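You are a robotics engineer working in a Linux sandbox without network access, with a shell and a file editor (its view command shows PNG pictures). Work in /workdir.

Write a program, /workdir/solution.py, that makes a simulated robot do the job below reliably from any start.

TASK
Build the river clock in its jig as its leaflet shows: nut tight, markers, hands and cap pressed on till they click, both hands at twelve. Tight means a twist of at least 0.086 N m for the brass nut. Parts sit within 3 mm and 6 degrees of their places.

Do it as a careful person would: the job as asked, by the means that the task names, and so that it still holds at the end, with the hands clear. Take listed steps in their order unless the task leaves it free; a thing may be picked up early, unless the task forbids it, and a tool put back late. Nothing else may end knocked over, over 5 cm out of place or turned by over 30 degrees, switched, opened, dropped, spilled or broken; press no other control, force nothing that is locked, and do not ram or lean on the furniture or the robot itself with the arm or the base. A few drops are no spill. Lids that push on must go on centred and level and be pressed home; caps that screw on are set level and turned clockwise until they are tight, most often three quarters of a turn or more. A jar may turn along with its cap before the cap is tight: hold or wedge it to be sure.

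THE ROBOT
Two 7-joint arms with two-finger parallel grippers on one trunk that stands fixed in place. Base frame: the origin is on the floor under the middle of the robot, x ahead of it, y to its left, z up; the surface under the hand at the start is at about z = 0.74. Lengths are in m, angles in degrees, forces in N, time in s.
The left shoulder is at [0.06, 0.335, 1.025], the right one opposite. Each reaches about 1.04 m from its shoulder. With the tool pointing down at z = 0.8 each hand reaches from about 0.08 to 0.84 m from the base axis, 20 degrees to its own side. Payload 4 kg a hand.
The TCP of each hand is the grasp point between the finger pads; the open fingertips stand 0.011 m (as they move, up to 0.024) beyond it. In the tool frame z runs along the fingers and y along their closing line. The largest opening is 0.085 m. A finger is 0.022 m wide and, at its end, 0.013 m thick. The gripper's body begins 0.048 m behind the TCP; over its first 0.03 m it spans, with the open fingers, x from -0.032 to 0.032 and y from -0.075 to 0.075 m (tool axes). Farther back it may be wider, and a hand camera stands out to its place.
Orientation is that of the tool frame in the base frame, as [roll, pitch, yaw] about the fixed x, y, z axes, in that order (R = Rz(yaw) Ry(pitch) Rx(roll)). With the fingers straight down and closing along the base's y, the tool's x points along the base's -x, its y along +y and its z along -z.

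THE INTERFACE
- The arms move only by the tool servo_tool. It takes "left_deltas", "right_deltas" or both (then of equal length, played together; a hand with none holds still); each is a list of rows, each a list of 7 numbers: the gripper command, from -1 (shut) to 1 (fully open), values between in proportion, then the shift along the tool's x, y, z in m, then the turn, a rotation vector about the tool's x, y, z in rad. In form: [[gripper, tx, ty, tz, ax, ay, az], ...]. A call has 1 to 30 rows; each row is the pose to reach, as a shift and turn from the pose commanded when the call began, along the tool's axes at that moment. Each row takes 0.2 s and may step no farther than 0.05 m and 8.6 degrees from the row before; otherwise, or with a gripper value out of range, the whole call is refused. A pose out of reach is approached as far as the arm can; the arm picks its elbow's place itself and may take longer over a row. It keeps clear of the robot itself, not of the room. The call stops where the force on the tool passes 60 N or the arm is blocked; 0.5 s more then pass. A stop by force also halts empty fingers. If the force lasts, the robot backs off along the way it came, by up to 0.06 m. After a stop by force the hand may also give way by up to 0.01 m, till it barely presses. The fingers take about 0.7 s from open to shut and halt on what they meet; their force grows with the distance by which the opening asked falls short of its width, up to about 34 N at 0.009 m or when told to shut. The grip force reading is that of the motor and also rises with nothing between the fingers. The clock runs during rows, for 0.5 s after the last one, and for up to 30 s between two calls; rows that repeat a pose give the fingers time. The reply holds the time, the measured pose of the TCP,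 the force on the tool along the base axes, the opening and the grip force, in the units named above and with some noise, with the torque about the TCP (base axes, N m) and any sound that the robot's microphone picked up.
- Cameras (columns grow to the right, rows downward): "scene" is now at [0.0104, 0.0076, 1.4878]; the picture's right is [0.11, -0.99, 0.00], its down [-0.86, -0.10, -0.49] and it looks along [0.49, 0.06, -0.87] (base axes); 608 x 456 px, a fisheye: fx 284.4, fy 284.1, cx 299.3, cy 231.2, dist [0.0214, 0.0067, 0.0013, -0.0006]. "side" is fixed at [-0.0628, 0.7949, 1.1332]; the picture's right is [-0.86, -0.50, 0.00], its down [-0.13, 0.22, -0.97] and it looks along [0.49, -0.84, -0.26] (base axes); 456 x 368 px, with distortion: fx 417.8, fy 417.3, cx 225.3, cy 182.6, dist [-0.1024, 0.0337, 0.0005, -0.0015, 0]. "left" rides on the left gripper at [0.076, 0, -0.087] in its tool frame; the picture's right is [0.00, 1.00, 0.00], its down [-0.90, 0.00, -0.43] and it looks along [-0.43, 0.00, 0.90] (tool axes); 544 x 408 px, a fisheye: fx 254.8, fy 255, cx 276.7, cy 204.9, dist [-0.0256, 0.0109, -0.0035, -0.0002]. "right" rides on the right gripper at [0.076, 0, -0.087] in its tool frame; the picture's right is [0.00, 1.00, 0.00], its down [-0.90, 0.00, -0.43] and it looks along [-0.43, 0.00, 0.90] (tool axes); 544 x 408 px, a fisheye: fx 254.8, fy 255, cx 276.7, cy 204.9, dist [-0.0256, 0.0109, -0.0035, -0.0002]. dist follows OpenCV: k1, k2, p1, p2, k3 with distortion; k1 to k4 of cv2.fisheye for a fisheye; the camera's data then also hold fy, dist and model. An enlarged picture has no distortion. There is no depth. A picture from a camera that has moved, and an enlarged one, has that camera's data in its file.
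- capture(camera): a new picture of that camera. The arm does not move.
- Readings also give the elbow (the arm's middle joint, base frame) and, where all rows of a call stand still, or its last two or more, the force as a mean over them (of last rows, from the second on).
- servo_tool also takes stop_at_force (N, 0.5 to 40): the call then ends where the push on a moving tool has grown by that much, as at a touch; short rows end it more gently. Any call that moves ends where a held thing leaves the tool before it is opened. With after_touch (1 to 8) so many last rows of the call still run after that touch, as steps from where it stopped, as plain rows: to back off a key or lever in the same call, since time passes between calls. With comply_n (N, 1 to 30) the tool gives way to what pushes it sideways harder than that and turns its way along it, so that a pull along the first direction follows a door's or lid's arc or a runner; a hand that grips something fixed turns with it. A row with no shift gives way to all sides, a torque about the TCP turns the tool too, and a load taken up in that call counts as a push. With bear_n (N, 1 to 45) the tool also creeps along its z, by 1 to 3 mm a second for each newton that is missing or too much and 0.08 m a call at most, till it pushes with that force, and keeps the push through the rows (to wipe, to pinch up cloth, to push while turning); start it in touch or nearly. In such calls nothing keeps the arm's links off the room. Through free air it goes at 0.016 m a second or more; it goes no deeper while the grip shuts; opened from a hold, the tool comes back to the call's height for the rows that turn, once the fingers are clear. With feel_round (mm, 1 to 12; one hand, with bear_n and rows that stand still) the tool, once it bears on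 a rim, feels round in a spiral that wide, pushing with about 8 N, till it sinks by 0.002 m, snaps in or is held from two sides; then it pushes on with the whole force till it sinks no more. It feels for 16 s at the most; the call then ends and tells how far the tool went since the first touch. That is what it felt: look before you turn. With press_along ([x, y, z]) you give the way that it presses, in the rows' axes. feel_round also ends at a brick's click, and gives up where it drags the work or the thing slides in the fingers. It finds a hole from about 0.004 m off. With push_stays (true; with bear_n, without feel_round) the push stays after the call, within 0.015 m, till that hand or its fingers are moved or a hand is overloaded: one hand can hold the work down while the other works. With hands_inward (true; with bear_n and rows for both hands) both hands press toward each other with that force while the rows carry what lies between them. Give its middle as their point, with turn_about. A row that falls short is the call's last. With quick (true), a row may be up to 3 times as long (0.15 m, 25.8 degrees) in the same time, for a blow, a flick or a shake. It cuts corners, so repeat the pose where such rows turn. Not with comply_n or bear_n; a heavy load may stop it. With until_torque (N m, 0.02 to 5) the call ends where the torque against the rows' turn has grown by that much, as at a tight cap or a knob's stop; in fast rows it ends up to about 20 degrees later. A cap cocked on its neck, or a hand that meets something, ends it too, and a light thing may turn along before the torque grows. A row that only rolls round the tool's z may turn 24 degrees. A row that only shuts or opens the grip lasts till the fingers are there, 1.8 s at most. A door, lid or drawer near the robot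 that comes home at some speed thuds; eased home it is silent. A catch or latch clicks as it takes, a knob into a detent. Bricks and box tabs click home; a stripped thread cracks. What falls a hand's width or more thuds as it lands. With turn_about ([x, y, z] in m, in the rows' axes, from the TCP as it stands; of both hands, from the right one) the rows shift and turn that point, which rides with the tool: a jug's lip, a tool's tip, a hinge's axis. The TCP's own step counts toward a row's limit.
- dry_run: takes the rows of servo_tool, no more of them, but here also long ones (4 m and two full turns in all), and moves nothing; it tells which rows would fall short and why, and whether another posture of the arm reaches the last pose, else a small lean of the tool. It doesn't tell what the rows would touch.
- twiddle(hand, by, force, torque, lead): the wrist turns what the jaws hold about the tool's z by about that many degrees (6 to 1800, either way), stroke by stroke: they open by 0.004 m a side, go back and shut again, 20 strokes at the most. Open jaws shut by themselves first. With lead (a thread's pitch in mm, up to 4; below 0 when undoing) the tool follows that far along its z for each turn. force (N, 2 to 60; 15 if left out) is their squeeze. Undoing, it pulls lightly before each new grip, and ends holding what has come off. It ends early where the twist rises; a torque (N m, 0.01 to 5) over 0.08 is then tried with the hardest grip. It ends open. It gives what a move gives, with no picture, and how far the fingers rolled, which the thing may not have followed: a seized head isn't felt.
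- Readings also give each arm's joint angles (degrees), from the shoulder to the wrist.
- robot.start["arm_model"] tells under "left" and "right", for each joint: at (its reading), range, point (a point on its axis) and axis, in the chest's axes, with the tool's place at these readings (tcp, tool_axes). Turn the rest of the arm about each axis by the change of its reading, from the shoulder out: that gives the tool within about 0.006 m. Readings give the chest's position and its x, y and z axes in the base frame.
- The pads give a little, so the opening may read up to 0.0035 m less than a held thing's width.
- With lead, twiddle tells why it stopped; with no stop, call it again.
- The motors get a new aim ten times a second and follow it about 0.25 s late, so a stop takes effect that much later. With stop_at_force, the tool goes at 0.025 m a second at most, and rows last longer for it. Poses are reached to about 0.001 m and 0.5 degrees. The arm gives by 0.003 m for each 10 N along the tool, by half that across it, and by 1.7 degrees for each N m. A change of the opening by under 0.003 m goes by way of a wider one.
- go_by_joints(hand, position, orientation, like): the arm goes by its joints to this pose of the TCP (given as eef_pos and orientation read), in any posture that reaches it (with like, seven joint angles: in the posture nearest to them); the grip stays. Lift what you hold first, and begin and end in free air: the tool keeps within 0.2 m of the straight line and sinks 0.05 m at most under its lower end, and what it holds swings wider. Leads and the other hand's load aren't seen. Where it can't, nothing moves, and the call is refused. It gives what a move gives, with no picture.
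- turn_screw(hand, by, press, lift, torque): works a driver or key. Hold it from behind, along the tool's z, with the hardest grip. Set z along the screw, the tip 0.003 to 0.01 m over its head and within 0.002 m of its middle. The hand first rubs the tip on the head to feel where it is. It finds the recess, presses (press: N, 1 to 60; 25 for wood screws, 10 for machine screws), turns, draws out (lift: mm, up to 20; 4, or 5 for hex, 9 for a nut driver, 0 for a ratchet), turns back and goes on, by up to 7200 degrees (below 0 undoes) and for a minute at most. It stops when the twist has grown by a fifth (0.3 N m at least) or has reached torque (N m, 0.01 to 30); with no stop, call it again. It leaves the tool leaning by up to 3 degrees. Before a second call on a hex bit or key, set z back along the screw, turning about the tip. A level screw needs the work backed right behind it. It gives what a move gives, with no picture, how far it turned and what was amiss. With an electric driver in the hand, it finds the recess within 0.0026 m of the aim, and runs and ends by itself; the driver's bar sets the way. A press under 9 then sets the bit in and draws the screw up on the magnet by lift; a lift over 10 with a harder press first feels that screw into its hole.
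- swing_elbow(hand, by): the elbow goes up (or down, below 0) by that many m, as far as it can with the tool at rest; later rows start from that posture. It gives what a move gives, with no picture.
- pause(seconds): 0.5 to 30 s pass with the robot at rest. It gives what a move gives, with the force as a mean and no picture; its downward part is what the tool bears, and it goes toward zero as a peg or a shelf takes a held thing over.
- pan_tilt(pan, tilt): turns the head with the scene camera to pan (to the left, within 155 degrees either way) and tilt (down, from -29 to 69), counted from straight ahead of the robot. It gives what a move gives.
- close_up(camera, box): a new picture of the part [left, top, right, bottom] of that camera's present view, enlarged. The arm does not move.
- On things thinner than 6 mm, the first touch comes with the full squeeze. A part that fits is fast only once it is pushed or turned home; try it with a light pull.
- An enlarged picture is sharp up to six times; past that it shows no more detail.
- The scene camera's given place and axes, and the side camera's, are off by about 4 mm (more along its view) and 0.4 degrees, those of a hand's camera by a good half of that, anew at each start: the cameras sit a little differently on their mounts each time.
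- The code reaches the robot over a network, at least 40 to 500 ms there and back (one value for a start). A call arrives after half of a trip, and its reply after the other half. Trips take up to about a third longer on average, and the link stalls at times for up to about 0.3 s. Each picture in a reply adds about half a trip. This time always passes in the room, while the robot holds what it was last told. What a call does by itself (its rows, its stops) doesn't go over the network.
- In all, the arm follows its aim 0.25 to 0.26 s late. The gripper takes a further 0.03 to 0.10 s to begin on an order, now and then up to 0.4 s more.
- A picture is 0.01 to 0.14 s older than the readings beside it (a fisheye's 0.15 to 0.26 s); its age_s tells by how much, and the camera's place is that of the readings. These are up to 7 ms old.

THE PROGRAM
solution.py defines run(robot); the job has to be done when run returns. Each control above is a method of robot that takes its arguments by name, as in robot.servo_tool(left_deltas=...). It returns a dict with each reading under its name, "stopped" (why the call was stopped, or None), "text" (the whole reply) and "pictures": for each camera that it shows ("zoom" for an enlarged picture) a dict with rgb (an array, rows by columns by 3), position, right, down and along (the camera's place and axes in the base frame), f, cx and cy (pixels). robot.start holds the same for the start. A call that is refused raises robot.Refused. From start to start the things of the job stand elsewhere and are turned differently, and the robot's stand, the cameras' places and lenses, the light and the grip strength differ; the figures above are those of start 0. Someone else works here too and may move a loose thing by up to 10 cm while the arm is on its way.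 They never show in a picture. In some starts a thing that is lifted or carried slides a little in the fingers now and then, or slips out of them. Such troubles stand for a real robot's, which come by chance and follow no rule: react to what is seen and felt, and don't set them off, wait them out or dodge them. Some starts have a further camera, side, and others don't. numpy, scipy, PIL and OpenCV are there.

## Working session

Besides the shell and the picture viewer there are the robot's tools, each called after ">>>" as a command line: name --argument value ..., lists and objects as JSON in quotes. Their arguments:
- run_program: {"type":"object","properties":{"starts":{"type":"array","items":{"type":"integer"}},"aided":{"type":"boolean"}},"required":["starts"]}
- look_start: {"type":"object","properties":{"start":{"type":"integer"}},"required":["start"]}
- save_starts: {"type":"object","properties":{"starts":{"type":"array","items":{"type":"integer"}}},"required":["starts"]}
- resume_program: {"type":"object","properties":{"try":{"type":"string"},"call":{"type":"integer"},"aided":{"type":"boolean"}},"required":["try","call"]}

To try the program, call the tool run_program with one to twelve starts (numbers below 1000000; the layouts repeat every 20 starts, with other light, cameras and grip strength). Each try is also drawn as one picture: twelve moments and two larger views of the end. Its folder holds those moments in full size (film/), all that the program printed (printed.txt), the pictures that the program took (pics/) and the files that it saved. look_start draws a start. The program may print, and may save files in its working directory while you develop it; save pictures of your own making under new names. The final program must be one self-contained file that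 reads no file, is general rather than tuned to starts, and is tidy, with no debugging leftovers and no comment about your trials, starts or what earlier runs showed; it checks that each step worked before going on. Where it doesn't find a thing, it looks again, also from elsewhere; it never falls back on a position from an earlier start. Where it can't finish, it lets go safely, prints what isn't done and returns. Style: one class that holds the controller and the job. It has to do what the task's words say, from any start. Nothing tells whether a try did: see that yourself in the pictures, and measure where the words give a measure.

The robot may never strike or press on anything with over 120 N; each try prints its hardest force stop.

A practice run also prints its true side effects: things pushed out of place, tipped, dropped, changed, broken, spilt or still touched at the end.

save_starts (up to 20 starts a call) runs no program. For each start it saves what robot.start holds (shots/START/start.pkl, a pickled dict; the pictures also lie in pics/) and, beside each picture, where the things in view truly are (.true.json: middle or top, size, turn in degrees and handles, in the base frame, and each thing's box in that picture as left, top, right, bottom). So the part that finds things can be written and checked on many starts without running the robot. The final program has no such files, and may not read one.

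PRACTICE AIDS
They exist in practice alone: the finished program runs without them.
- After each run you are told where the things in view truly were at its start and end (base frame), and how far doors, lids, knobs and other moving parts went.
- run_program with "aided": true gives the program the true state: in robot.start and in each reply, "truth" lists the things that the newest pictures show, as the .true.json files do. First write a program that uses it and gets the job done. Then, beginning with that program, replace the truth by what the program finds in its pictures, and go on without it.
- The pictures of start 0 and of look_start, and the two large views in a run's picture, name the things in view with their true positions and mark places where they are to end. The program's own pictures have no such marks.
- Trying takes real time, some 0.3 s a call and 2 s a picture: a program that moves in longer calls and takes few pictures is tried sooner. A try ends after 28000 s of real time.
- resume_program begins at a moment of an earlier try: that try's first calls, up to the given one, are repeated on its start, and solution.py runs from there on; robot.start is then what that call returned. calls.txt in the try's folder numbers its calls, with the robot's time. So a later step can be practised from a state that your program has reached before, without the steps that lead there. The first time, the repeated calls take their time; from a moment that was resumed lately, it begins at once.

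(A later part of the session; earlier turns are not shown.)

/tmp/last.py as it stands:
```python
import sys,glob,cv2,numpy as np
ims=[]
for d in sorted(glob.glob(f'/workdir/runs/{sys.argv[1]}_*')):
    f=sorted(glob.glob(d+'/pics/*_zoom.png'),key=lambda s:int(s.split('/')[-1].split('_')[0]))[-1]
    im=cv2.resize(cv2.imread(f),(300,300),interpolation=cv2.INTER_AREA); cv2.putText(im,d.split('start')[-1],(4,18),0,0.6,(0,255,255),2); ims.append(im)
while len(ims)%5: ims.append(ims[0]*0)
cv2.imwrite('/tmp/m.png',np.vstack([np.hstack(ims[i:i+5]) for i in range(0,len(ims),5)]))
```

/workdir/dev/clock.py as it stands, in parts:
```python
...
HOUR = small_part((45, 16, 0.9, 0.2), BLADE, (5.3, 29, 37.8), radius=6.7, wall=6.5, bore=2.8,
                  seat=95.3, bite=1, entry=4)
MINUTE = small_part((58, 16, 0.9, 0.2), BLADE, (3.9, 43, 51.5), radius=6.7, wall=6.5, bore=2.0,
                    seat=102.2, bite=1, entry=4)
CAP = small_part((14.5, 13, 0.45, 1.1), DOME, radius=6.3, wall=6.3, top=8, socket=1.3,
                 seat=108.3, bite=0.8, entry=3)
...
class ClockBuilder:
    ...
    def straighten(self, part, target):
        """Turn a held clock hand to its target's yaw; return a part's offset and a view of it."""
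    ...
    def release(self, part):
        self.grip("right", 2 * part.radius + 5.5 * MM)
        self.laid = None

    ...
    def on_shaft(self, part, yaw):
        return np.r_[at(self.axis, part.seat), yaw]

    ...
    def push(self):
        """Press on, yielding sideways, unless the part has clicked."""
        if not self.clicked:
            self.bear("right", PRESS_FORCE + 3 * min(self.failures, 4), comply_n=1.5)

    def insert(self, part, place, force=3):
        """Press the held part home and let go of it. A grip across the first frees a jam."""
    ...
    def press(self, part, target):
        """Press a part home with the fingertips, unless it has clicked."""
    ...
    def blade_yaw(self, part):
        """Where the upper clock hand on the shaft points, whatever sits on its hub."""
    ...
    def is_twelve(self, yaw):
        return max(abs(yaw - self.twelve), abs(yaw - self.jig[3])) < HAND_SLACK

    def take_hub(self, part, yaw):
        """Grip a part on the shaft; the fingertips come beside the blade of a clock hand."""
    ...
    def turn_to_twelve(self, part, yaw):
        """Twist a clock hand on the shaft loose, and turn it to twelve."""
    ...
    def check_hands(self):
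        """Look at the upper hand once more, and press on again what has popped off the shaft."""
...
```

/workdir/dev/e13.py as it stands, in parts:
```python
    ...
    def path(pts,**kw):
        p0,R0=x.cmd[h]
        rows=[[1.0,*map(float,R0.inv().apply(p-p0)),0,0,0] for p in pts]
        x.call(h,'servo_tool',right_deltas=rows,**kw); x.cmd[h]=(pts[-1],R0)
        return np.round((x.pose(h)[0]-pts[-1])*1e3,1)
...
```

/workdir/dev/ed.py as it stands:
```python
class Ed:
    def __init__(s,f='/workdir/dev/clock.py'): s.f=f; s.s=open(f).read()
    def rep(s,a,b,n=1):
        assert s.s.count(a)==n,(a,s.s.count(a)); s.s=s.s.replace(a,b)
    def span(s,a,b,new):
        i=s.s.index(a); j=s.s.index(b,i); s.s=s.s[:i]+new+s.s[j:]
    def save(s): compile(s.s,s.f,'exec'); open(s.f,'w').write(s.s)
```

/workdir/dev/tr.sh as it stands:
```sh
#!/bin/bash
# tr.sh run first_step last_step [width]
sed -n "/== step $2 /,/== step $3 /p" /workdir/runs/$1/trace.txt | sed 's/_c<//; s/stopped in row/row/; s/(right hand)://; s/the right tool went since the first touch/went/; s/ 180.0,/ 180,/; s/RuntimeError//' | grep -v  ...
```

View /tmp/m.png

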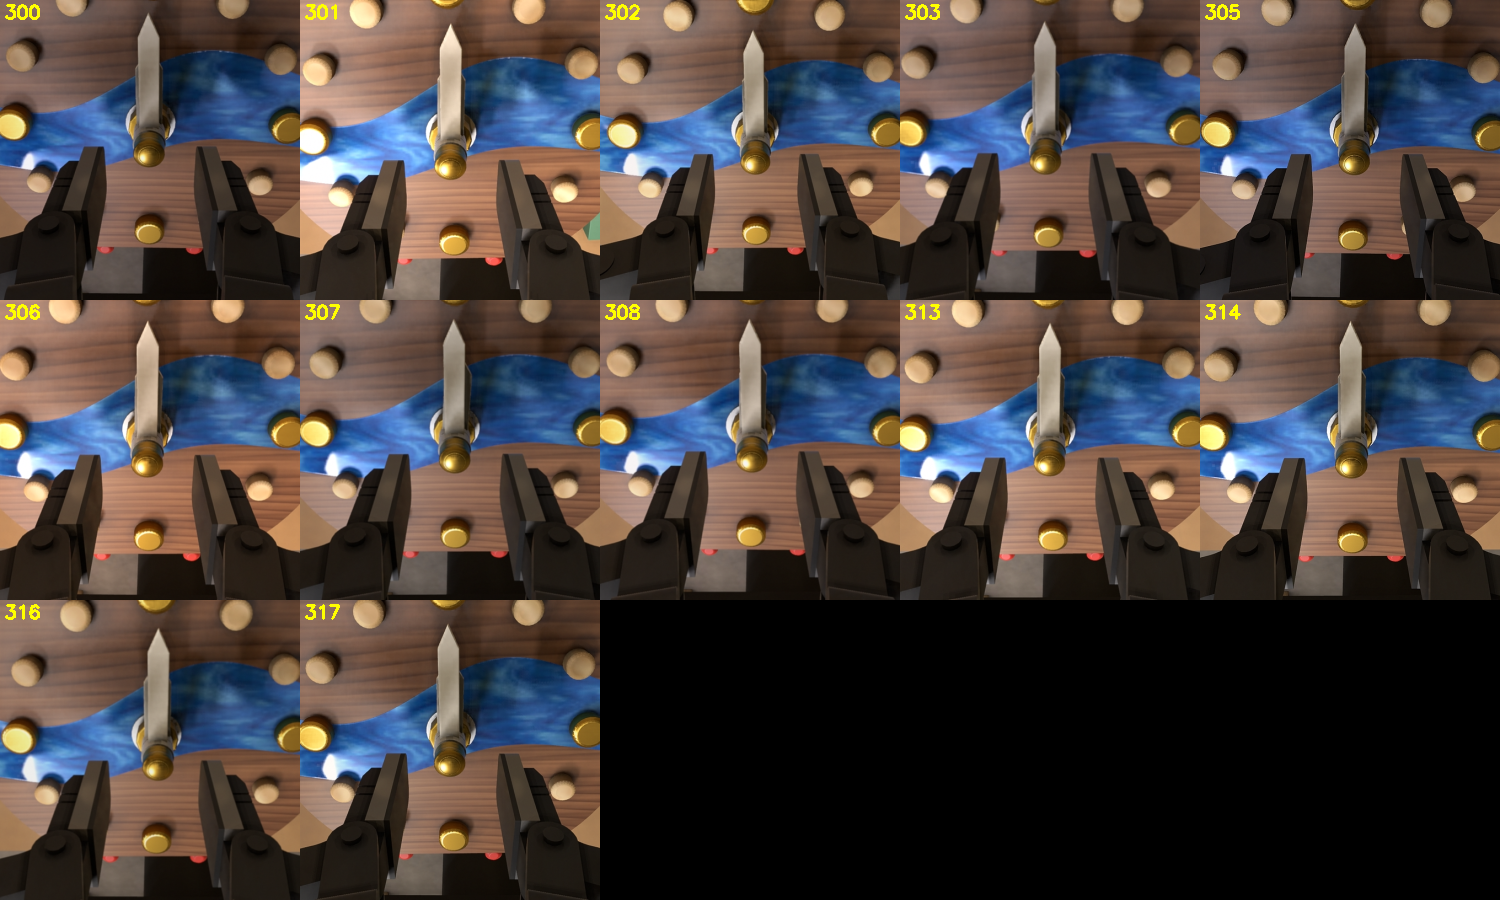

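```bash
cd /workdir; dev/tr.sh 060_start316 2 3 140 | head -50; sed -n '/== step 21/,/== step 22/p' runs/060_start314/trace.txt | grep -E "^50[0-9]|straighten" | cut -c1-150; for d in runs/060_*; do awk '/== step .* cap /{f=1} /== step .* (clearing|hand check)/{f=0} f&&/bear<lower/{n++; if(/went/)w++} END{if(n)printf "%d/%d ", n, w}' $d/trace.txt; done
```

```text
== step 2 rubber washer after call 67
68 t104.8 settle<travel r [586.5 -82.9 811.4] 180,-0.1,120.1 F[0.5 0.3 0.4] op39.4
    FIT#19 see<grasp score 0.48 at [588.3 -82.6 756.0] yaw 120.0 d [0.3 2.9 0.0] 0.0
70 t107.8 settle<descend r [586.7 -81.7 771.6] 180,-0.1,120.1 F[0.0 -0.1 -0.5] op39.4
72 t110.3 settle<descend r [587.7 -83.0 773.2] 180,-0.1,120.1 F[0.3 0.6 0.4] op39.4
74 t112.9 settle<descend r [587.8 -82.9 774.0] 180,-0.1,120.1 F[0.1 1.0 -0.2] op39.4
75 t113.8 grip<take r [587.7 -82.9 774.1] 180,-0.1,120.1 F[-0.8 0.1 -0.2] op26.0
78 t121.2 settle<bring r [464.6 71.7 884.4] 180.2,0.0,90.2 F[0.0 -0.6 -0.2] op26.0
    FIT#20 see<straighten score 0.42 at [465.3 69.3 866.3] yaw 90.2 d [0.7 -2.3 0.0] 0.0
80 t122.8 lower<set_washer r [463.6 73.6 876.3] 180.2,0.0,90.2 F[-0.1 -0.5 -0.2] op26.0
81 t126.4 bear<lower r [464.0 74.0 857.4] 180.2,0.0,90.2 F[-0.7 -0.2 0.8] op26.0
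83 t130.8 bear<lower r [464.8 74.6 854.1] 180.1,0.0,90.2 F[0.3 -1.0 3.6] op26.0
85 t135.1 bear<lower r [464.8 74.6 854.1] 180,-0.1,90.2 F[0.1 0.5 3.4] op26.0
87 t148.4 bear<lower r [464.1 71.0 829.9] 180.5,0.1,90.1 F[-1.0 0.6 -0.3] op26.0 went: [0.0002, -0.0033, -0.0248] row 15  it sank and bears 
89 t150.2 grip<release r [463.3 71.2 830.4] 180.4,0.1,90.1 F[-0.2 0.3 0.6] op33.8
92 t154.3 settle<hover r [464.9 72.1 887.6] 180.5,0.1,90.1 F[0.8 -0.1 0.0] op47.8
    FIT#21 see<see_seated score 0.33 at [464.8 69.5 805.0] yaw 90.0 d [0.6 -2.7 0.0] 0.0
!!  rubber washer ("it doesn't sit on the shaft")
94 t156.5 settle<hover r [464.9 72.1 887.7] 180.5,0.1,90.1 F[0.4 -0.8 0.4] op47.8
    FIT#22 see<see_seated score 0.31 at [464.8 69.5 805.0] yaw 90.0 d [0.6 -2.7 0.0] 0.0
    TUMBLED#0 RUBBER ev 167 score 0.57 guess [464.3 72.2 812.5] at [465.0 70.5 806.9] yaw 8 tilt 0 roll 0
    PLAN cost 0 yaw 83 lean -0 later 0 tips [465.0 70.5 805.0] plain True thin True ground 0.805
106 t176.9 settle<travel r [465.4 72.0 886.2] 180,0.2,90.0 F[0.0 0.1 -0.1] op48.4
    FIT#23 see<see_seated score 0.32 at [465.1 70.2 805.0] yaw 90.0 d [0.8 -2.1 0.0] 0.0
== step 3 dial after call 107
    FIT#90 see<straighten score 0.42 at [464.9 69.2 865.4] yaw 11.6 d [0.6 -0.2 0.0] -0.9
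484 t1081.1 straighten<offer r [464.3 69.2 890.2] 180.3,0.1,13.0 F[0.9 0.2 -0.4] op13.5
500 t1105.3 settle<descend r [463.5 69.5 868.2] 179.8,0.2,12.2 F[0.6 -0.9 0.4] op24.3
501 t1106.3 grip<take r [463.5 69.6 868.3] 179.8,0.2,12.2 F[-0.3 -0.8 0.6] op13.5
502 t1107.7 turn_to_twelve<set_hand r [464.3 70.0 868.1] 180.0,0.1,-9.8 F[0.0 -0.6 2.1] op13.5 heard: pop
    FIT#93 see<straighten score 0.42 at [463.9 70.3 842.0] yaw -10.4 d [-1.1 0.4 0.0] -0.6
504 t1109.3 straighten<turn_to_twelve r [464.5 70.5 869.1] 180.0,0.2,0.8 F[0.0 0.2 0.5] op13.5 heard: pop
    FIT#94 see<straighten score 0.44 at [464.6 69.9 843.0] yaw 0.6 d [-0.6 -0.7 0.0] -0.2
506 t1110.7 straighten<turn_to_twelve r [464.6 70.4 869.1] 179.9,0.1,0.8 F[-0.2 0.1 -0.5] op13.5
    FIT#95 see<straighten score 0.44 at [464.6 69.9 843.0] yaw 0.4 d [-0.7 -0.5 0.0] -0.4
508 t1112.2 straighten<turn_to_twelve r [464.6 70.4 869.1] 179.9,0.1,0.8 F[0.0 -0.1 0.1] op13.5
509 t1113.5 grip<release r [464.6 70.4 869.1] 179.9,0.1,0.8 F[0.3 -0.2 -0.2] op18.4
2/0 3/0 1/0 1/0 1/0 1/0 1/0 1/0 1/0 1/0 3/1 7/4 
```

```bash
cd /workdir; cat > /tmp/e.py <<'E'
import sys; sys.path.insert(0,'/workdir/dev')
from ed import Ed
e=Ed()
e.rep('''        """Press a part home with the fingertips, unless it has clicked."""
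        if not self.clicked:
''','''        """Press a part home with the fingertips, unless it has clicked and nothing has popped."""
        if self.popped or not self.clicked:
''')
e.rep('''            self.straighten(part, target)
        self.release(part)
''','''            self.straighten(part, target)
        if self.popped:  # This presses on the hand below.
            self.push()
        self.release(part)
''')
e.span("    def check_hands(","    # --- The job",'''    def check_hands(self):
        """Look at the upper hand once more, and press on again what has popped off the shaft."""
        self.clicked = True
        yaw = self.blade_yaw(MINUTE)
        if self.is_twelve(yaw) and not self.popped:
            return
        if self.failures < 3:
            if not self.is_twelve(yaw):
                self.turn_to_twelve(MINUTE, yaw)
            self.take_hub(HOUR, self.twelve)
            self.release(HOUR)
            self.press(CAP, self.on_shaft(CAP, 90))
        raise RuntimeError("a hand may be loose or askew")

''')
e.save()
E
python3 /tmp/e.py; awk 'length>100{print FNR": "$0}' dev/clock.py; python3 - <<'E'
import ast,re,builtins
src=open('/workdir/dev/clock.py').read(); t=ast.parse(src)
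# unused names
names=[n.name for n in ast.walk(t) if isinstance(n,(ast.FunctionDef,ast.ClassDef))]
for n in t.body:
    if isinstance(n,ast.Assign):
        names+=[x.id for x in ast.walk(n.targets[0]) if isinstance(x,ast.Name)]
    if isinstance(n,(ast.Import,ast.ImportFrom)): names+=[a.asname or a.name for a in n.names]
print('unused',[n for n in names if len(re.findall(r'\b'+n+r'\b',src))<2])
attrs=set(re.findall(r'self\.(\w+)',src)); cls=[n for n in t.body if isinstance(n,ast.ClassDef)][0]
meth={n.name for n in cls.body if isinstance(n,ast.FunctionDef)}
stored={n.attr for n in ast.walk(cls) if isinstance(n,ast.Attribute) and isinstance(n.ctx,ast.Store)}
print('unknown attrs',attrs-meth-stored)
import symtable
top=symtable.symtable(src,'c','exec'); g={s.get_name() for s in top.get_symbols()}
def walk(tb):
    for s in tb.get_symbols():
        if s.is_global() and s.get_name() not in g and not hasattr(builtins,s.get_name()): print('undefined',tb.get_name(),s.get_name())
    for c in tb.get_children(): walk(c)
walk(top)
E
grep -n "#" dev/clock.py | grep -v "# ---" | cut -c1-140; wc -l dev/clock.py
```

```text
unused ['__init__']
unknown attrs set()
27:# The robot.
38:# Heights of the bench and of what stands on it.
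51:# Sizes of the large parts.
57:# How far toward twelve the banks of the dial's river lie, every 12 mm from three to nine o'clock.
65:# The least score of an outline that counts as found; the cosine of a tilt that counts as upright.
215:# The bench ends on the right.
861:        except RuntimeError:  # The robot halts when a thing jumps between the fingers.
1526:        if found.score < 2 * FOUND:  # In a shadow only its shape tells a marker.
1755:        # A part that sits too high seems to lie farther from the camera.
1900:        for _ in range(3):  # The blade has some play between the fingers.
1902:        if self.popped:  # This presses on the hand below.
1991 dev/clock.py
```

```bash
cd /workdir && cp dev/clock.py solution.py && python3 -c "import ast;ast.parse(open('solution.py').read());print('ok')" && wc -l solution.py && grep -n "open(\|import \|np.save\|imwrite" solution.py | head -30 && diff dev/clock_v9.py dev/clock.py
```

```text
ok
1991 solution.py
12:import itertools
13:from contextlib import suppress
14:from functools import partial
15:from types import SimpleNamespace
17:import cv2
18:import numpy as np
19:from scipy import ndimage, signal
20:from scipy.optimize import linear_sum_assignment
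21:from scipy.spatial.transform import Rotation
1833,1834c1833,1834
<         """Press a part home with the fingertips, unless it has clicked."""
<         if not self.clicked:
---
>         """Press a part home with the fingertips, unless it has clicked and nothing has popped."""
>         if self.popped or not self.clicked:
1901a1902,1903
>         if self.popped:  # This presses on the hand below.
>             self.push()
1926a1929
>         self.clicked = True
1928,1937c1931,1939
<         if not self.is_twelve(yaw):
<             self.turn_to_twelve(MINUTE, yaw)
<             raise RuntimeError("the minute hand had left twelve")
<         for part in (HOUR, MINUTE, CAP):
<             if self.popped > self.clicked:
<                 self.take_hub(part, yaw)
<                 self.bear("right", PRESS_FORCE, comply_n=1.5)
<                 self.release(part)
<         if self.popped > self.clicked:
<             raise RuntimeError("a part on the shaft is loose")
---
>         if self.is_twelve(yaw) and not self.popped:
>             return
>         if self.failures < 3:
>             if not self.is_twelve(yaw):
>                 self.turn_to_twelve(MINUTE, yaw)
>             self.take_hub(HOUR, self.twelve)
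>             self.release(HOUR)
>             self.press(CAP, self.on_shaft(CAP, 90))
>         raise RuntimeError("a hand may be loose or askew")
```

>>> run_program --starts '[3004,3009,3010,3011,3012,3013,3014,3015,3016,3017,3018,3019]'

```text
start 3004: the program ran to its end; ended at 1136 s after 516 calls; force stops 0; side effects: none; picture: runs/061_start3004/film.png
truly, at the start (base frame, m): clock movement middle [0.38, 0.289, 0.772], turned -98.0 degrees; river dial middle [0.546, 0.268, 0.799], turned -111.0 degrees; rubber washer middle [0.614, -0.104, 0.757], turned -89.0 degrees; steel washer middle [0.55, -0.104, 0.757], turned -89.0 degrees; brass hour marker middle [0.375, -0.071, 0.755], turned -98.0 degrees; maple hour marker middle [0.37, -0.108, 0.755], turned -98.0 degrees; maple hour marker middle [0.364, -0.146, 0.755], turned -98.0 degrees; brass hour marker middle [0.358, -0.183, 0.755], turned -98.0 degrees; maple hour marker middle [0.353, -0.221, 0.755], turned -98.0 degrees; maple hour marker middle [0.347, -0.259, 0.755], turned -98.0 degrees; brass hour marker middle [0.417, -0.077, 0.755], turned -98.0 degrees; maple hour marker middle [0.411, -0.114, 0.755], turned -98.0 degrees; maple hour marker middle [0.406, -0.152, 0.755], turned -98.0 degrees; brass hour marker middle [0.4, -0.189, 0.755], turned -98.0 degrees; maple hour marker middle [0.394, -0.227, 0.755], turned -98.0 degrees; maple hour marker middle [0.389, -0.265, 0.755], turned -98.0 degrees
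truly, at the end (base frame, m): clock movement middle [0.465, 0.07, 0.821], turned -90.0 degrees; river dial middle [0.47, 0.069, 0.817], turned -90.0 degrees; rubber washer middle [0.465, 0.071, 0.806], turned -119.0 degrees; steel washer middle [0.465, 0.07, 0.827], turned -116.0 degrees; brass hour marker middle [0.528, 0.07, 0.824], turned -100.0 degrees; maple hour marker middle [0.496, 0.124, 0.824], turned -100.0 degrees; maple hour marker middle [0.497, 0.015, 0.824], turned -100.0 degrees; brass hour marker middle [0.402, 0.069, 0.824], turned -99.0 degrees; maple hour marker middle [0.434, 0.015, 0.824], turned -102.0 degrees; maple hour marker middle [0.519, 0.038, 0.824], turned -99.0 degrees; brass hour marker middle [0.465, 0.006, 0.824], turned -99.0 degrees; maple hour marker middle [0.519, 0.101, 0.824], turned -99.0 degrees; maple hour marker middle [0.433, 0.124, 0.824], turned -102.0 degrees; brass hour marker middle [0.464, 0.132, 0.824], turned -99.0 degrees; maple hour marker middle [0.41, 0.1, 0.824], turned -102.0 degrees; maple hour marker middle [0.41, 0.037, 0.824], turned -102.0 degrees
The clock is built.

start 3009: the program ran to its end; ended at 1484 s after 594 calls; force stops 0; side effects: none; picture: runs/061_start3009/film.png
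truly, at the start (base frame, m): clock movement middle [0.378, 0.217, 0.772], turned -106.0 degrees; river dial middle [0.572, 0.303, 0.799], turned -122.0 degrees; rubber washer middle [0.616, -0.14, 0.757], turned -83.0 degrees; steel washer middle [0.553, -0.148, 0.757], turned -83.0 degrees; brass hour marker middle [0.404, -0.128, 0.755], turned -90.0 degrees; maple hour marker middle [0.404, -0.166, 0.755], turned -90.0 degrees; maple hour marker middle [0.404, -0.204, 0.755], turned -90.0 degrees; brass hour marker middle [0.404, -0.242, 0.755], turned -90.0 degrees; maple hour marker middle [0.404, -0.28, 0.755], turned -90.0 degrees; maple hour marker middle [0.404, -0.318, 0.755], turned -90.0 degrees; brass hour marker middle [0.446, -0.128, 0.755], turned -90.0 degrees; maple hour marker middle [0.446, -0.166, 0.755], turned -90.0 degrees; maple hour marker middle [0.446, -0.204, 0.755], turned -90.0 degrees; brass hour marker middle [0.446, -0.242, 0.755], turned -90.0 degrees; maple hour marker middle [0.446, -0.28, 0.755], turned -90.0 degrees; maple hour marker middle [0.446, -0.318, 0.755], turned -90.0 degrees
truly, at the end (base frame, m): clock movement middle [0.465, 0.07, 0.821], turned -90.0 degrees; river dial middle [0.47, 0.069, 0.817], turned -90.0 degrees; rubber washer middle [0.466, 0.069, 0.806], turned -116.0 degrees; steel washer middle [0.465, 0.069, 0.827], turned -112.0 degrees; brass hour marker middle [0.402, 0.068, 0.824], turned -90.0 degrees; maple hour marker middle [0.52, 0.038, 0.824], turned -93.0 degrees; maple hour marker middle [0.519, 0.1, 0.825], turned -89.0 degrees; brass hour marker middle [0.528, 0.069, 0.824], turned -90.0 degrees; maple hour marker middle [0.433, 0.123, 0.824], turned -92.0 degrees; maple hour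 marker middle [0.41, 0.1, 0.824], turned -91.0 degrees; brass hour marker middle [0.465, 0.006, 0.824], turned -89.0 degrees; maple hour marker middle [0.497, 0.015, 0.825], turned -90.0 degrees; maple hour marker middle [0.496, 0.124, 0.825], turned -90.0 degrees; brass hour marker middle [0.465, 0.132, 0.824], turned -89.0 degrees; maple hour marker middle [0.434, 0.014, 0.824], turned -91.0 degrees; maple hour marker middle [0.411, 0.037, 0.824], turned -99.0 degrees
rubber washer: the fingers missed it
The clock is built.

start 3010: the program ran to its end; ended at 1439 s after 645 calls; force stops 0; side effects: none; picture: runs/061_start3010/film.png
truly, at the start (base frame, m): clock movement middle [0.375, 0.248, 0.772], turned -102.0 degrees; river dial middle [0.556, 0.268, 0.799], turned -55.0 degrees; rubber washer middle [0.681, -0.099, 0.757], turned -90.0 degrees; steel washer middle [0.617, -0.099, 0.757], turned -90.0 degrees; brass hour marker middle [0.401, -0.085, 0.755], turned -96.0 degrees; maple hour marker middle [0.397, -0.122, 0.755], turned -96.0 degrees; maple hour marker middle [0.393, -0.16, 0.755], turned -96.0 degrees; brass hour marker middle [0.389, -0.198, 0.755], turned -96.0 degrees; maple hour marker middle [0.385, -0.236, 0.755], turned -96.0 degrees; maple hour marker middle [0.381, -0.274, 0.755], turned -96.0 degrees; brass hour marker middle [0.442, -0.089, 0.755], turned -96.0 degrees; maple hour marker middle [0.438, -0.127, 0.755], turned -96.0 degrees; maple hour marker middle [0.434, -0.165, 0.755], turned -96.0 degrees; brass hour marker middle [0.431, -0.202, 0.755], turned -96.0 degrees; maple hour marker middle [0.427, -0.24, 0.755], turned -96.0 degrees; maple hour marker middle [0.423, -0.278, 0.755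], turned -96.0 degrees
truly, at the end (base frame, m): clock movement middle [0.465, 0.07, 0.821], turned -90.0 degrees; river dial middle [0.47, 0.069, 0.817], turned -90.0 degrees; rubber washer middle [0.465, 0.07, 0.806], turned -122.0 degrees; steel washer middle [0.465, 0.069, 0.827], turned -111.0 degrees; brass hour marker middle [0.464, 0.006, 0.824], turned -100.0 degrees; maple hour marker middle [0.519, 0.037, 0.824], turned -98.0 degrees; maple hour marker middle [0.433, 0.124, 0.824], turned -98.0 degrees; brass hour marker middle [0.528, 0.069, 0.824], turned -97.0 degrees; maple hour marker middle [0.519, 0.1, 0.824], turned -99.0 degrees; maple hour marker middle [0.496, 0.124, 0.824], turned -97.0 degrees; brass hour marker middle [0.465, 0.132, 0.824], turned -96.0 degrees; maple hour marker middle [0.41, 0.101, 0.824], turned 138.0 degrees; maple hour marker middle [0.41, 0.038, 0.824], turned -98.0 degrees; brass hour marker middle [0.402, 0.069, 0.824], turned -96.0 degrees; maple hour marker middle [0.433, 0.015, 0.824], turned -96.0 degrees; maple hour marker middle [0.496, 0.014, 0.824], turned -99.0 degrees
marker 7: the right arm: stopped in row 11 (right hand): the held thing left the tool; the commanded pose is now the measured one
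The clock is built.

start 3011: the program ran to its end; ended at 1178 s after 536 calls; force stops 0; side effects: none; picture: runs/061_start3011/film.png
truly, at the start (base frame, m): clock movement middle [0.357, 0.216, 0.772], turned -95.0 degrees; river dial middle [0.495, 0.409, 0.799], turned -56.0 degrees; rubber washer middle [0.592, -0.105, 0.757], turned -90.0 degrees; steel washer middle [0.528, -0.105, 0.757], turned -90.0 degrees; brass hour marker middle [0.348, -0.141, 0.755], turned -69.0 degrees; maple hour marker middle [0.362, -0.176, 0.755], turned -69.0 degrees; maple hour marker middle [0.375, -0.212, 0.755], turned -69.0 degrees; brass hour marker middle [0.389, -0.247, 0.755], turned -69.0 degrees; maple hour marker middle [0.403, -0.283, 0.755], turned -69.0 degrees; maple hour marker middle [0.416, -0.318, 0.755], turned -69.0 degrees; brass hour marker middle [0.388, -0.126, 0.755], turned -69.0 degrees; maple hour marker middle [0.401, -0.161, 0.755], turned -69.0 degrees; maple hour marker middle [0.415, -0.197, 0.755], turned -69.0 degrees; brass hour marker middle [0.428, -0.232, 0.755], turned -69.0 degrees; maple hour marker middle [0.442, -0.268, 0.755], turned -69.0 degrees; maple hour marker middle [0.455, -0.303, 0.755], turned -69.0 degrees
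truly, at the end (base frame, m): clock movement middle [0.465, 0.07, 0.821], turned -90.0 degrees; river dial middle [0.47, 0.069, 0.817], turned -88.0 degrees; rubber washer middle [0.464, 0.069, 0.806], turned -123.0 degrees; steel washer middle [0.464, 0.07, 0.827], turned -110.0 degrees; brass hour marker middle [0.528, 0.071, 0.824], turned -70.0 degrees; maple hour marker middle [0.498, 0.015, 0.824], turned -72.0 degrees; maple hour marker middle [0.432, 0.123, 0.824], turned -61.0 degrees; brass hour marker middle [0.463, 0.132, 0.824], turned -71.0 degrees; maple hour marker middle [0.41, 0.099, 0.824], turned -72.0 degrees; maple hour marker middle [0.411, 0.036, 0.824], turned -66.0 degrees; brass hour marker middle [0.467, 0.006, 0.824], turned -70.0 degrees; maple hour marker middle [0.52, 0.039, 0.825], turned -70.0 degrees; maple hour marker middle [0.519, 0.102, 0.824], turned -73.0 degrees; brass hour marker middle [0.402, 0.067, 0.824], turned -69.0 degrees; maple hour marker middle [0.435, 0.014, 0.824], turned -61.0 degrees; maple hour marker middle [0.495, 0.124, 0.824], turned -71.0 degrees
The clock is built.

start 3012: the program ran to its end; ended at 1381 s after 638 calls; force stops 0; side effects: none; picture: runs/061_start3012/film.png
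truly, at the start (base frame, m): clock movement middle [0.372, 0.211, 0.772], turned -83.0 degrees; river dial middle [0.563, 0.255, 0.799], turned -96.0 degrees; rubber washer middle [0.576, -0.135, 0.757], turned -89.0 degrees; steel washer middle [0.512, -0.137, 0.757], turned -89.0 degrees; brass hour marker middle [0.355, -0.109, 0.755], turned -95.0 degrees; maple hour marker middle [0.352, -0.146, 0.755], turned -95.0 degrees; maple hour marker middle [0.349, -0.184, 0.755], turned -95.0 degrees; brass hour marker middle [0.346, -0.222, 0.755], turned -95.0 degrees; maple hour marker middle [0.343, -0.26, 0.755], turned -95.0 degrees; maple hour marker middle [0.34, -0.298, 0.755], turned -95.0 degrees; brass hour marker middle [0.397, -0.112, 0.755], turned -95.0 degrees; maple hour marker middle [0.394, -0.15, 0.755], turned -95.0 degrees; maple hour marker middle [0.391, -0.188, 0.755], turned -95.0 degrees; brass hour marker middle [0.388, -0.226, 0.755], turned -95.0 degrees; maple hour marker middle [0.385, -0.264, 0.755], turned -95.0 degrees; maple hour marker middle [0.382, -0.301, 0.755], turned -95.0 degrees
truly, at the end (base frame, m): clock movement middle [0.465, 0.07, 0.821], turned -90.0 degrees; river dial middle [0.47, 0.069, 0.817], turned -89.0 degrees; rubber washer middle [0.465, 0.07, 0.806], turned -115.0 degrees; steel washer middle [0.465, 0.07, 0.827], turned -112.0 degrees; brass hour marker middle [0.402, 0.068, 0.824], turned -96.0 degrees; maple hour marker middle [0.519, 0.102, 0.825], turned -99.0 degrees; maple hour marker middle [0.495, 0.125, 0.824], turned -101.0 degrees; brass hour marker middle [0.464, 0.132, 0.824], turned 66.0 degrees; maple hour marker middle [0.432, 0.123, 0.824], turned -99.0 degrees; maple hour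 marker middle [0.411, 0.037, 0.824], turned -99.0 degrees; brass hour marker middle [0.528, 0.07, 0.824], turned -97.0 degrees; maple hour marker middle [0.434, 0.014, 0.825], turned -101.0 degrees; maple hour marker middle [0.41, 0.1, 0.824], turned -99.0 degrees; brass hour marker middle [0.466, 0.006, 0.824], turned -95.0 degrees; maple hour marker middle [0.52, 0.039, 0.824], turned -99.0 degrees; maple hour marker middle [0.497, 0.015, 0.824], turned -99.0 degrees
marker 9: the right arm: stopped in row 8 (right hand): the held thing left the tool; the commanded pose is now the measured one
marker 9: the right arm: stopped in row 7 (right hand): the held thing left the tool; the commanded pose is now the measured one
The clock is built.

start 3013: the program ran to its end; ended at 1314 s after 561 calls; force stops 0; side effects: none; picture: runs/061_start3013/film.png
truly, at the start (base frame, m): clock movement middle [0.378, 0.235, 0.772], turned -112.0 degrees; river dial middle [0.557, 0.276, 0.799], turned -65.0 degrees; rubber washer middle [0.592, -0.092, 0.757], turned -82.0 degrees; steel washer middle [0.528, -0.1, 0.757], turned -82.0 degrees; brass hour marker middle [0.406, -0.098, 0.755], turned -97.0 degrees; maple hour marker middle [0.402, -0.135, 0.755], turned -97.0 degrees; maple hour marker middle [0.397, -0.173, 0.755], turned -97.0 degrees; brass hour marker middle [0.392, -0.211, 0.755], turned -97.0 degrees; maple hour marker middle [0.387, -0.249, 0.755], turned -97.0 degrees; maple hour marker middle [0.383, -0.286, 0.755], turned -97.0 degrees; brass hour marker middle [0.448, -0.103, 0.755], turned -97.0 degrees; maple hour marker middle [0.443, -0.141, 0.755], turned -97.0 degrees; maple hour marker middle [0.438, -0.178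, 0.755], turned -97.0 degrees; brass hour marker middle [0.434, -0.216, 0.755], turned -97.0 degrees; maple hour marker middle [0.429, -0.254, 0.755], turned -97.0 degrees; maple hour marker middle [0.424, -0.291, 0.755], turned -97.0 degrees
truly, at the end (base frame, m): clock movement middle [0.465, 0.07, 0.821], turned -90.0 degrees; river dial middle [0.47, 0.069, 0.817], turned -90.0 degrees; rubber washer middle [0.465, 0.07, 0.806], turned -86.0 degrees; steel washer middle [0.464, 0.069, 0.827], turned -113.0 degrees; brass hour marker middle [0.527, 0.069, 0.824], turned -99.0 degrees; maple hour marker middle [0.433, 0.015, 0.824], turned -98.0 degrees; maple hour marker middle [0.519, 0.038, 0.824], turned -98.0 degrees; brass hour marker middle [0.401, 0.069, 0.824], turned -98.0 degrees; maple hour marker middle [0.519, 0.101, 0.824], turned -99.0 degrees; maple hour marker middle [0.433, 0.124, 0.824], turned -98.0 degrees; brass hour marker middle [0.464, 0.006, 0.824], turned -98.0 degrees; maple hour marker middle [0.41, 0.038, 0.824], turned -99.0 degrees; maple hour marker middle [0.496, 0.124, 0.824], turned -98.0 degrees; brass hour marker middle [0.464, 0.132, 0.824], turned -99.0 degrees; maple hour marker middle [0.41, 0.101, 0.824], turned -98.0 degrees; maple hour marker middle [0.496, 0.015, 0.824], turned -98.0 degrees
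rubber washer: the fingers missed it
rubber washer: the fingers missed it
The clock is built.

start 3014: the program ran to its end; ended at 1344 s after 546 calls; force stops 0; side effects: none; picture: runs/061_start3014/film.png
truly, at the start (base frame, m): clock movement middle [0.4, 0.274, 0.772], turned -72.0 degrees; river dial middle [0.581, 0.38, 0.799], turned -113.0 degrees; rubber washer middle [0.623, -0.151, 0.757], turned -100.0 degrees; steel washer middle [0.56, -0.141, 0.757], turned -100.0 degrees; brass hour marker middle [0.369, -0.153, 0.755], turned -79.0 degrees; maple hour marker middle [0.376, -0.191, 0.755], turned -79.0 degrees; maple hour marker middle [0.383, -0.228, 0.755], turned -79.0 degrees; brass hour marker middle [0.391, -0.265, 0.755], turned -79.0 degrees; maple hour marker middle [0.398, -0.302, 0.755], turned -79.0 degrees; maple hour marker middle [0.406, -0.34, 0.755], turned -79.0 degrees; brass hour marker middle [0.41, -0.145, 0.755], turned -79.0 degrees; maple hour marker middle [0.417, -0.182, 0.755], turned -79.0 degrees; maple hour marker middle [0.425, -0.22, 0.755], turned -79.0 degrees; brass hour marker middle [0.432, -0.257, 0.755], turned -79.0 degrees; maple hour marker middle [0.439, -0.294, 0.755], turned -79.0 degrees; maple hour marker middle [0.447, -0.332, 0.755], turned -79.0 degrees
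truly, at the end (base frame, m): clock movement middle [0.465, 0.07, 0.821], turned -90.0 degrees; river dial middle [0.471, 0.069, 0.817], turned -89.0 degrees; rubber washer middle [0.465, 0.07, 0.806], turned -132.0 degrees; steel washer middle [0.465, 0.069, 0.827], turned -128.0 degrees; brass hour marker middle [0.528, 0.07, 0.824], turned -78.0 degrees; maple hour marker middle [0.411, 0.037, 0.824], turned -77.0 degrees; maple hour marker middle [0.52, 0.038, 0.824], turned -79.0 degrees; brass hour marker middle [0.464, 0.132, 0.824], turned -78.0 degrees; maple hour marker middle [0.496, 0.124, 0.824], turned -78.0 degrees; maple hour marker middle [0.519, 0.101, 0.824], turned -79.0 degrees; brass hour marker middle [0.466, 0.006, 0.824], turned -78.0 degrees; maple hour marker middle [0.41, 0.1, 0.824], turned -79.0 degrees; maple hour marker middle [0.497, 0.015, 0.824], turned -79.0 degrees; brass hour marker middle [0.402, 0.068, 0.824], turned -78.0 degrees; maple hour marker middle [0.434, 0.014, 0.824], turned -78.0 degrees; maple hour marker middle [0.433, 0.123, 0.824], turned -77.0 degrees
The clock is built.

start 3015: the program ran to its end; ended at 1391 s after 585 calls; force stops 0; side effects: none; picture: runs/061_start3015/film.png
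truly, at the start (base frame, m): clock movement middle [0.385, 0.257, 0.772], turned -57.0 degrees; river dial middle [0.547, 0.289, 0.799], turned -98.0 degrees; rubber washer middle [0.609, -0.132, 0.757], turned -91.0 degrees; steel washer middle [0.545, -0.131, 0.757], turned -91.0 degrees; brass hour marker middle [0.371, -0.111, 0.755], turned -80.0 degrees; maple hour marker middle [0.377, -0.148, 0.755], turned -80.0 degrees; maple hour marker middle [0.384, -0.186, 0.755], turned -80.0 degrees; brass hour marker middle [0.39, -0.223, 0.755], turned -80.0 degrees; maple hour marker middle [0.396, -0.261, 0.755], turned -80.0 degrees; maple hour marker middle [0.403, -0.298, 0.755], turned -80.0 degrees; brass hour marker middle [0.412, -0.104, 0.755], turned -80.0 degrees; maple hour marker middle [0.419, -0.141, 0.755], turned -80.0 degrees; maple hour marker middle [0.425, -0.179, 0.755], turned -80.0 degrees; brass hour marker middle [0.431, -0.216, 0.755], turned -80.0 degrees; maple hour marker middle [0.438, -0.253, 0.755], turned -80.0 degrees; maple hour marker middle [0.444, -0.291, 0.755], turned -80.0 degrees
truly, at the end (base frame, m): clock movement middle [0.466, 0.07, 0.821], turned -90.0 degrees; river dial middle [0.471, 0.07, 0.817], turned -89.0 degrees; rubber washer middle [0.466, 0.07, 0.806], turned -122.0 degrees; steel washer middle [0.465, 0.07, 0.827], turned -113.0 degrees; brass hour marker middle [0.528, 0.071, 0.824], turned -81.0 degrees; maple hour marker middle [0.41, 0.101, 0.824], turned -80.0 degrees; maple hour marker middle [0.52, 0.04, 0.825], turned -78.0 degrees; brass hour marker middle [0.402, 0.07, 0.824], turned -79.0 degrees; maple hour marker middle [0.496, 0.125, 0.825], turned -79.0 degrees; maple hour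 marker middle [0.433, 0.125, 0.824], turned -79.0 degrees; brass hour marker middle [0.466, 0.007, 0.824], turned -80.0 degrees; maple hour marker middle [0.434, 0.015, 0.824], turned -80.0 degrees; maple hour marker middle [0.52, 0.102, 0.825], turned -77.0 degrees; brass hour marker middle [0.465, 0.133, 0.824], turned -79.0 degrees; maple hour marker middle [0.411, 0.038, 0.824], turned -80.0 degrees; maple hour marker middle [0.497, 0.016, 0.824], turned -80.0 degrees
cap: it didn't go down to its seat
The clock is built.

start 3016: the program ran to its end; ended at 1252 s after 555 calls; force stops 0; side effects: none; picture: runs/061_start3016/film.png
truly, at the start (base frame, m): clock movement middle [0.387, 0.275, 0.772], turned -66.0 degrees; river dial middle [0.551, 0.351, 0.799], turned -69.0 degrees; rubber washer middle [0.589, -0.084, 0.757], turned -85.0 degrees; steel washer middle [0.525, -0.089, 0.757], turned -85.0 degrees; brass hour marker middle [0.402, -0.119, 0.755], turned -103.0 degrees; maple hour marker middle [0.393, -0.156, 0.755], turned -103.0 degrees; maple hour marker middle [0.384, -0.193, 0.755], turned -103.0 degrees; brass hour marker middle [0.375, -0.229, 0.755], turned -103.0 degrees; maple hour marker middle [0.366, -0.266, 0.755], turned -103.0 degrees; maple hour marker middle [0.358, -0.303, 0.755], turned -103.0 degrees; brass hour marker middle [0.443, -0.128, 0.755], turned -103.0 degrees; maple hour marker middle [0.434, -0.165, 0.755], turned -103.0 degrees; maple hour marker middle [0.425, -0.202, 0.755], turned -103.0 degrees; brass hour marker middle [0.416, -0.239, 0.755], turned -103.0 degrees; maple hour marker middle [0.407, -0.276, 0.755], turned -103.0 degrees; maple hour marker middle [0.398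, -0.313, 0.755], turned -103.0 degrees
truly, at the end (base frame, m): clock movement middle [0.466, 0.071, 0.821], turned -90.0 degrees; river dial middle [0.471, 0.07, 0.817], turned -89.0 degrees; rubber washer middle [0.466, 0.071, 0.806], turned -113.0 degrees; steel washer middle [0.465, 0.07, 0.827], turned -109.0 degrees; brass hour marker middle [0.528, 0.071, 0.824], turned -103.0 degrees; maple hour marker middle [0.519, 0.103, 0.824], turned -103.0 degrees; maple hour marker middle [0.496, 0.125, 0.825], turned -103.0 degrees; brass hour marker middle [0.402, 0.069, 0.824], turned -103.0 degrees; maple hour marker middle [0.433, 0.124, 0.824], turned -103.0 degrees; maple hour marker middle [0.434, 0.015, 0.824], turned -103.0 degrees; brass hour marker middle [0.466, 0.007, 0.824], turned -104.0 degrees; maple hour marker middle [0.411, 0.038, 0.824], turned -103.0 degrees; maple hour marker middle [0.41, 0.101, 0.824], turned -103.0 degrees; brass hour marker middle [0.464, 0.133, 0.824], turned -102.0 degrees; maple hour marker middle [0.52, 0.039, 0.824], turned -102.0 degrees; maple hour marker middle [0.498, 0.016, 0.824], turned -102.0 degrees
minute hand: the right arm: stopped in row 10 (right hand): the held thing left the tool; the commanded pose is now the measured one
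The clock is built.

start 3017: the program ran to its end; ended at 1382 s after 529 calls; force stops 0; side effects: none; picture: runs/061_start3017/film.png
truly, at the start (base frame, m): clock movement middle [0.405, 0.287, 0.772], turned -104.0 degrees; river dial middle [0.596, 0.347, 0.799], turned -96.0 degrees; rubber washer middle [0.622, -0.071, 0.757], turned -95.0 degrees; steel washer middle [0.558, -0.065, 0.757], turned -95.0 degrees; brass hour marker middle [0.411, -0.068, 0.755], turned -97.0 degrees; maple hour marker middle [0.406, -0.105, 0.755], turned -97.0 degrees; maple hour marker middle [0.401, -0.143, 0.755], turned -97.0 degrees; brass hour marker middle [0.396, -0.181, 0.755], turned -97.0 degrees; maple hour marker middle [0.391, -0.218, 0.755], turned -97.0 degrees; maple hour marker middle [0.386, -0.256, 0.755], turned -97.0 degrees; brass hour marker middle [0.453, -0.073, 0.755], turned -97.0 degrees; maple hour marker middle [0.448, -0.111, 0.755], turned -97.0 degrees; maple hour marker middle [0.443, -0.149, 0.755], turned -97.0 degrees; brass hour marker middle [0.438, -0.186, 0.755], turned -97.0 degrees; maple hour marker middle [0.433, -0.224, 0.755], turned -97.0 degrees; maple hour marker middle [0.428, -0.262, 0.755], turned -97.0 degrees
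truly, at the end (base frame, m): clock movement middle [0.465, 0.069, 0.821], turned -90.0 degrees; river dial middle [0.47, 0.069, 0.817], turned -89.0 degrees; rubber washer middle [0.465, 0.069, 0.806], turned -127.0 degrees; steel washer middle [0.464, 0.069, 0.827], turned -120.0 degrees; brass hour marker middle [0.464, 0.132, 0.824], turned -98.0 degrees; maple hour marker middle [0.497, 0.015, 0.824], turned -98.0 degrees; maple hour marker middle [0.432, 0.123, 0.824], turned -98.0 degrees; brass hour marker middle [0.402, 0.068, 0.824], turned -98.0 degrees; maple hour marker middle [0.52, 0.038, 0.824], turned -97.0 degrees; maple hour marker middle [0.41, 0.1, 0.824], turned -99.0 degrees; brass hour marker middle [0.528, 0.07, 0.824], turned -99.0 degrees; maple hour marker middle [0.41, 0.037, 0.824], turned -99.0 degrees; maple hour marker middle [0.434, 0.014, 0.824], turned -98.0 degrees; brass hour marker middle [0.465, 0.006, 0.824], turned -99.0 degrees; maple hour marker middle [0.495, 0.124, 0.824], turned -98.0 degrees; maple hour marker middle [0.519, 0.101, 0.824], turned -98.0 degrees
The clock is built.

start 3018: the program ran to its end; ended at 1271 s after 522 calls; force stops 0; side effects: none; picture: runs/061_start3018/film.png
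truly, at the start (base frame, m): clock movement middle [0.459, 0.226, 0.772], turned -125.0 degrees; river dial middle [0.507, 0.406, 0.799], turned -69.0 degrees; rubber washer middle [0.574, -0.116, 0.757], turned -91.0 degrees; steel washer middle [0.51, -0.115, 0.757], turned -91.0 degrees; brass hour marker middle [0.395, -0.133, 0.755], turned -92.0 degrees; maple hour marker middle [0.394, -0.171, 0.755], turned -92.0 degrees; maple hour marker middle [0.392, -0.209, 0.755], turned -92.0 degrees; brass hour marker middle [0.391, -0.247, 0.755], turned -92.0 degrees; maple hour marker middle [0.39, -0.285, 0.755], turned -92.0 degrees; maple hour marker middle [0.389, -0.323, 0.755], turned -92.0 degrees; brass hour marker middle [0.437, -0.134, 0.755], turned -92.0 degrees; maple hour marker middle [0.436, -0.172, 0.755], turned -92.0 degrees; maple hour marker middle [0.434, -0.21, 0.755], turned -92.0 degrees; brass hour marker middle [0.433, -0.248, 0.755], turned -92.0 degrees; maple hour marker middle [0.432, -0.286, 0.755], turned -92.0 degrees; maple hour marker middle [0.431, -0.324, 0.755], turned -92.0 degrees
truly, at the end (base frame, m): clock movement middle [0.465, 0.07, 0.821], turned -91.0 degrees; river dial middle [0.47, 0.069, 0.817], turned -90.0 degrees; rubber washer middle [0.465, 0.07, 0.806], turned -119.0 degrees; steel washer middle [0.465, 0.07, 0.827], turned -111.0 degrees; brass hour marker middle [0.528, 0.069, 0.824], turned -93.0 degrees; maple hour marker middle [0.496, 0.015, 0.824], turned -96.0 degrees; maple hour marker middle [0.519, 0.038, 0.824], turned -95.0 degrees; brass hour marker middle [0.402, 0.069, 0.824], turned -93.0 degrees; maple hour marker middle [0.496, 0.124, 0.824], turned -94.0 degrees; maple hour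 marker middle [0.41, 0.038, 0.824], turned -95.0 degrees; brass hour marker middle [0.464, 0.006, 0.824], turned -93.0 degrees; maple hour marker middle [0.41, 0.101, 0.824], turned -82.0 degrees; maple hour marker middle [0.433, 0.015, 0.825], turned -97.0 degrees; brass hour marker middle [0.465, 0.132, 0.824], turned -93.0 degrees; maple hour marker middle [0.519, 0.101, 0.824], turned -95.0 degrees; maple hour marker middle [0.433, 0.124, 0.824], turned -98.0 degrees
The clock is built.

start 3019: the program ran to its end; ended at 1176 s after 547 calls; force stops 0; side effects: none; picture: runs/061_start3019/film.png
truly, at the start (base frame, m): clock movement middle [0.393, 0.23, 0.772], turned -123.0 degrees; river dial middle [0.469, 0.412, 0.799], turned -75.0 degrees; rubber washer middle [0.592, -0.105, 0.757], turned -90.0 degrees; steel washer middle [0.528, -0.105, 0.757], turned -90.0 degrees; brass hour marker middle [0.401, -0.086, 0.755], turned -105.0 degrees; maple hour marker middle [0.392, -0.123, 0.755], turned -105.0 degrees; maple hour marker middle [0.382, -0.16, 0.755], turned -105.0 degrees; brass hour marker middle [0.372, -0.196, 0.755], turned -105.0 degrees; maple hour marker middle [0.363, -0.233, 0.755], turned -105.0 degrees; maple hour marker middle [0.353, -0.27, 0.755], turned -105.0 degrees; brass hour marker middle [0.442, -0.097, 0.755], turned -105.0 degrees; maple hour marker middle [0.432, -0.133, 0.755], turned -105.0 degrees; maple hour marker middle [0.423, -0.17, 0.755], turned -105.0 degrees; brass hour marker middle [0.413, -0.207, 0.755], turned -105.0 degrees; maple hour marker middle [0.403, -0.244, 0.755], turned -105.0 degrees; maple hour marker middle [0.394, -0.281, 0.755], turned -105.0 degrees
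truly, at the end (base frame, m): clock movement middle [0.465, 0.07, 0.821], turned -90.0 degrees; river dial middle [0.47, 0.069, 0.817], turned -90.0 degrees; rubber washer middle [0.465, 0.07, 0.806], turned -118.0 degrees; steel washer middle [0.465, 0.069, 0.827], turned -112.0 degrees; brass hour marker middle [0.527, 0.07, 0.824], turned -105.0 degrees; maple hour marker middle [0.519, 0.101, 0.824], turned -104.0 degrees; maple hour marker middle [0.519, 0.038, 0.825], turned -102.0 degrees; brass hour marker middle [0.401, 0.069, 0.824], turned -106.0 degrees; maple hour marker middle [0.41, 0.037, 0.825], turned -104.0 degrees; maple hour marker middle [0.433, 0.123, 0.824], turned -105.0 degrees; brass hour marker middle [0.465, 0.006, 0.824], turned -106.0 degrees; maple hour marker middle [0.496, 0.015, 0.824], turned -103.0 degrees; maple hour marker middle [0.433, 0.014, 0.824], turned -100.0 degrees; brass hour marker middle [0.464, 0.132, 0.824], turned -106.0 degrees; maple hour marker middle [0.496, 0.124, 0.824], turned -106.0 degrees; maple hour marker middle [0.41, 0.1, 0.824], turned -103.0 degrees
The clock is built.
```

```bash
cd /workdir && python3 /tmp/last.py 061 && python3 -c "
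from PIL import Image; print(Image.open('/tmp/m.png').size)"
```

```text
(1500, 900)
```

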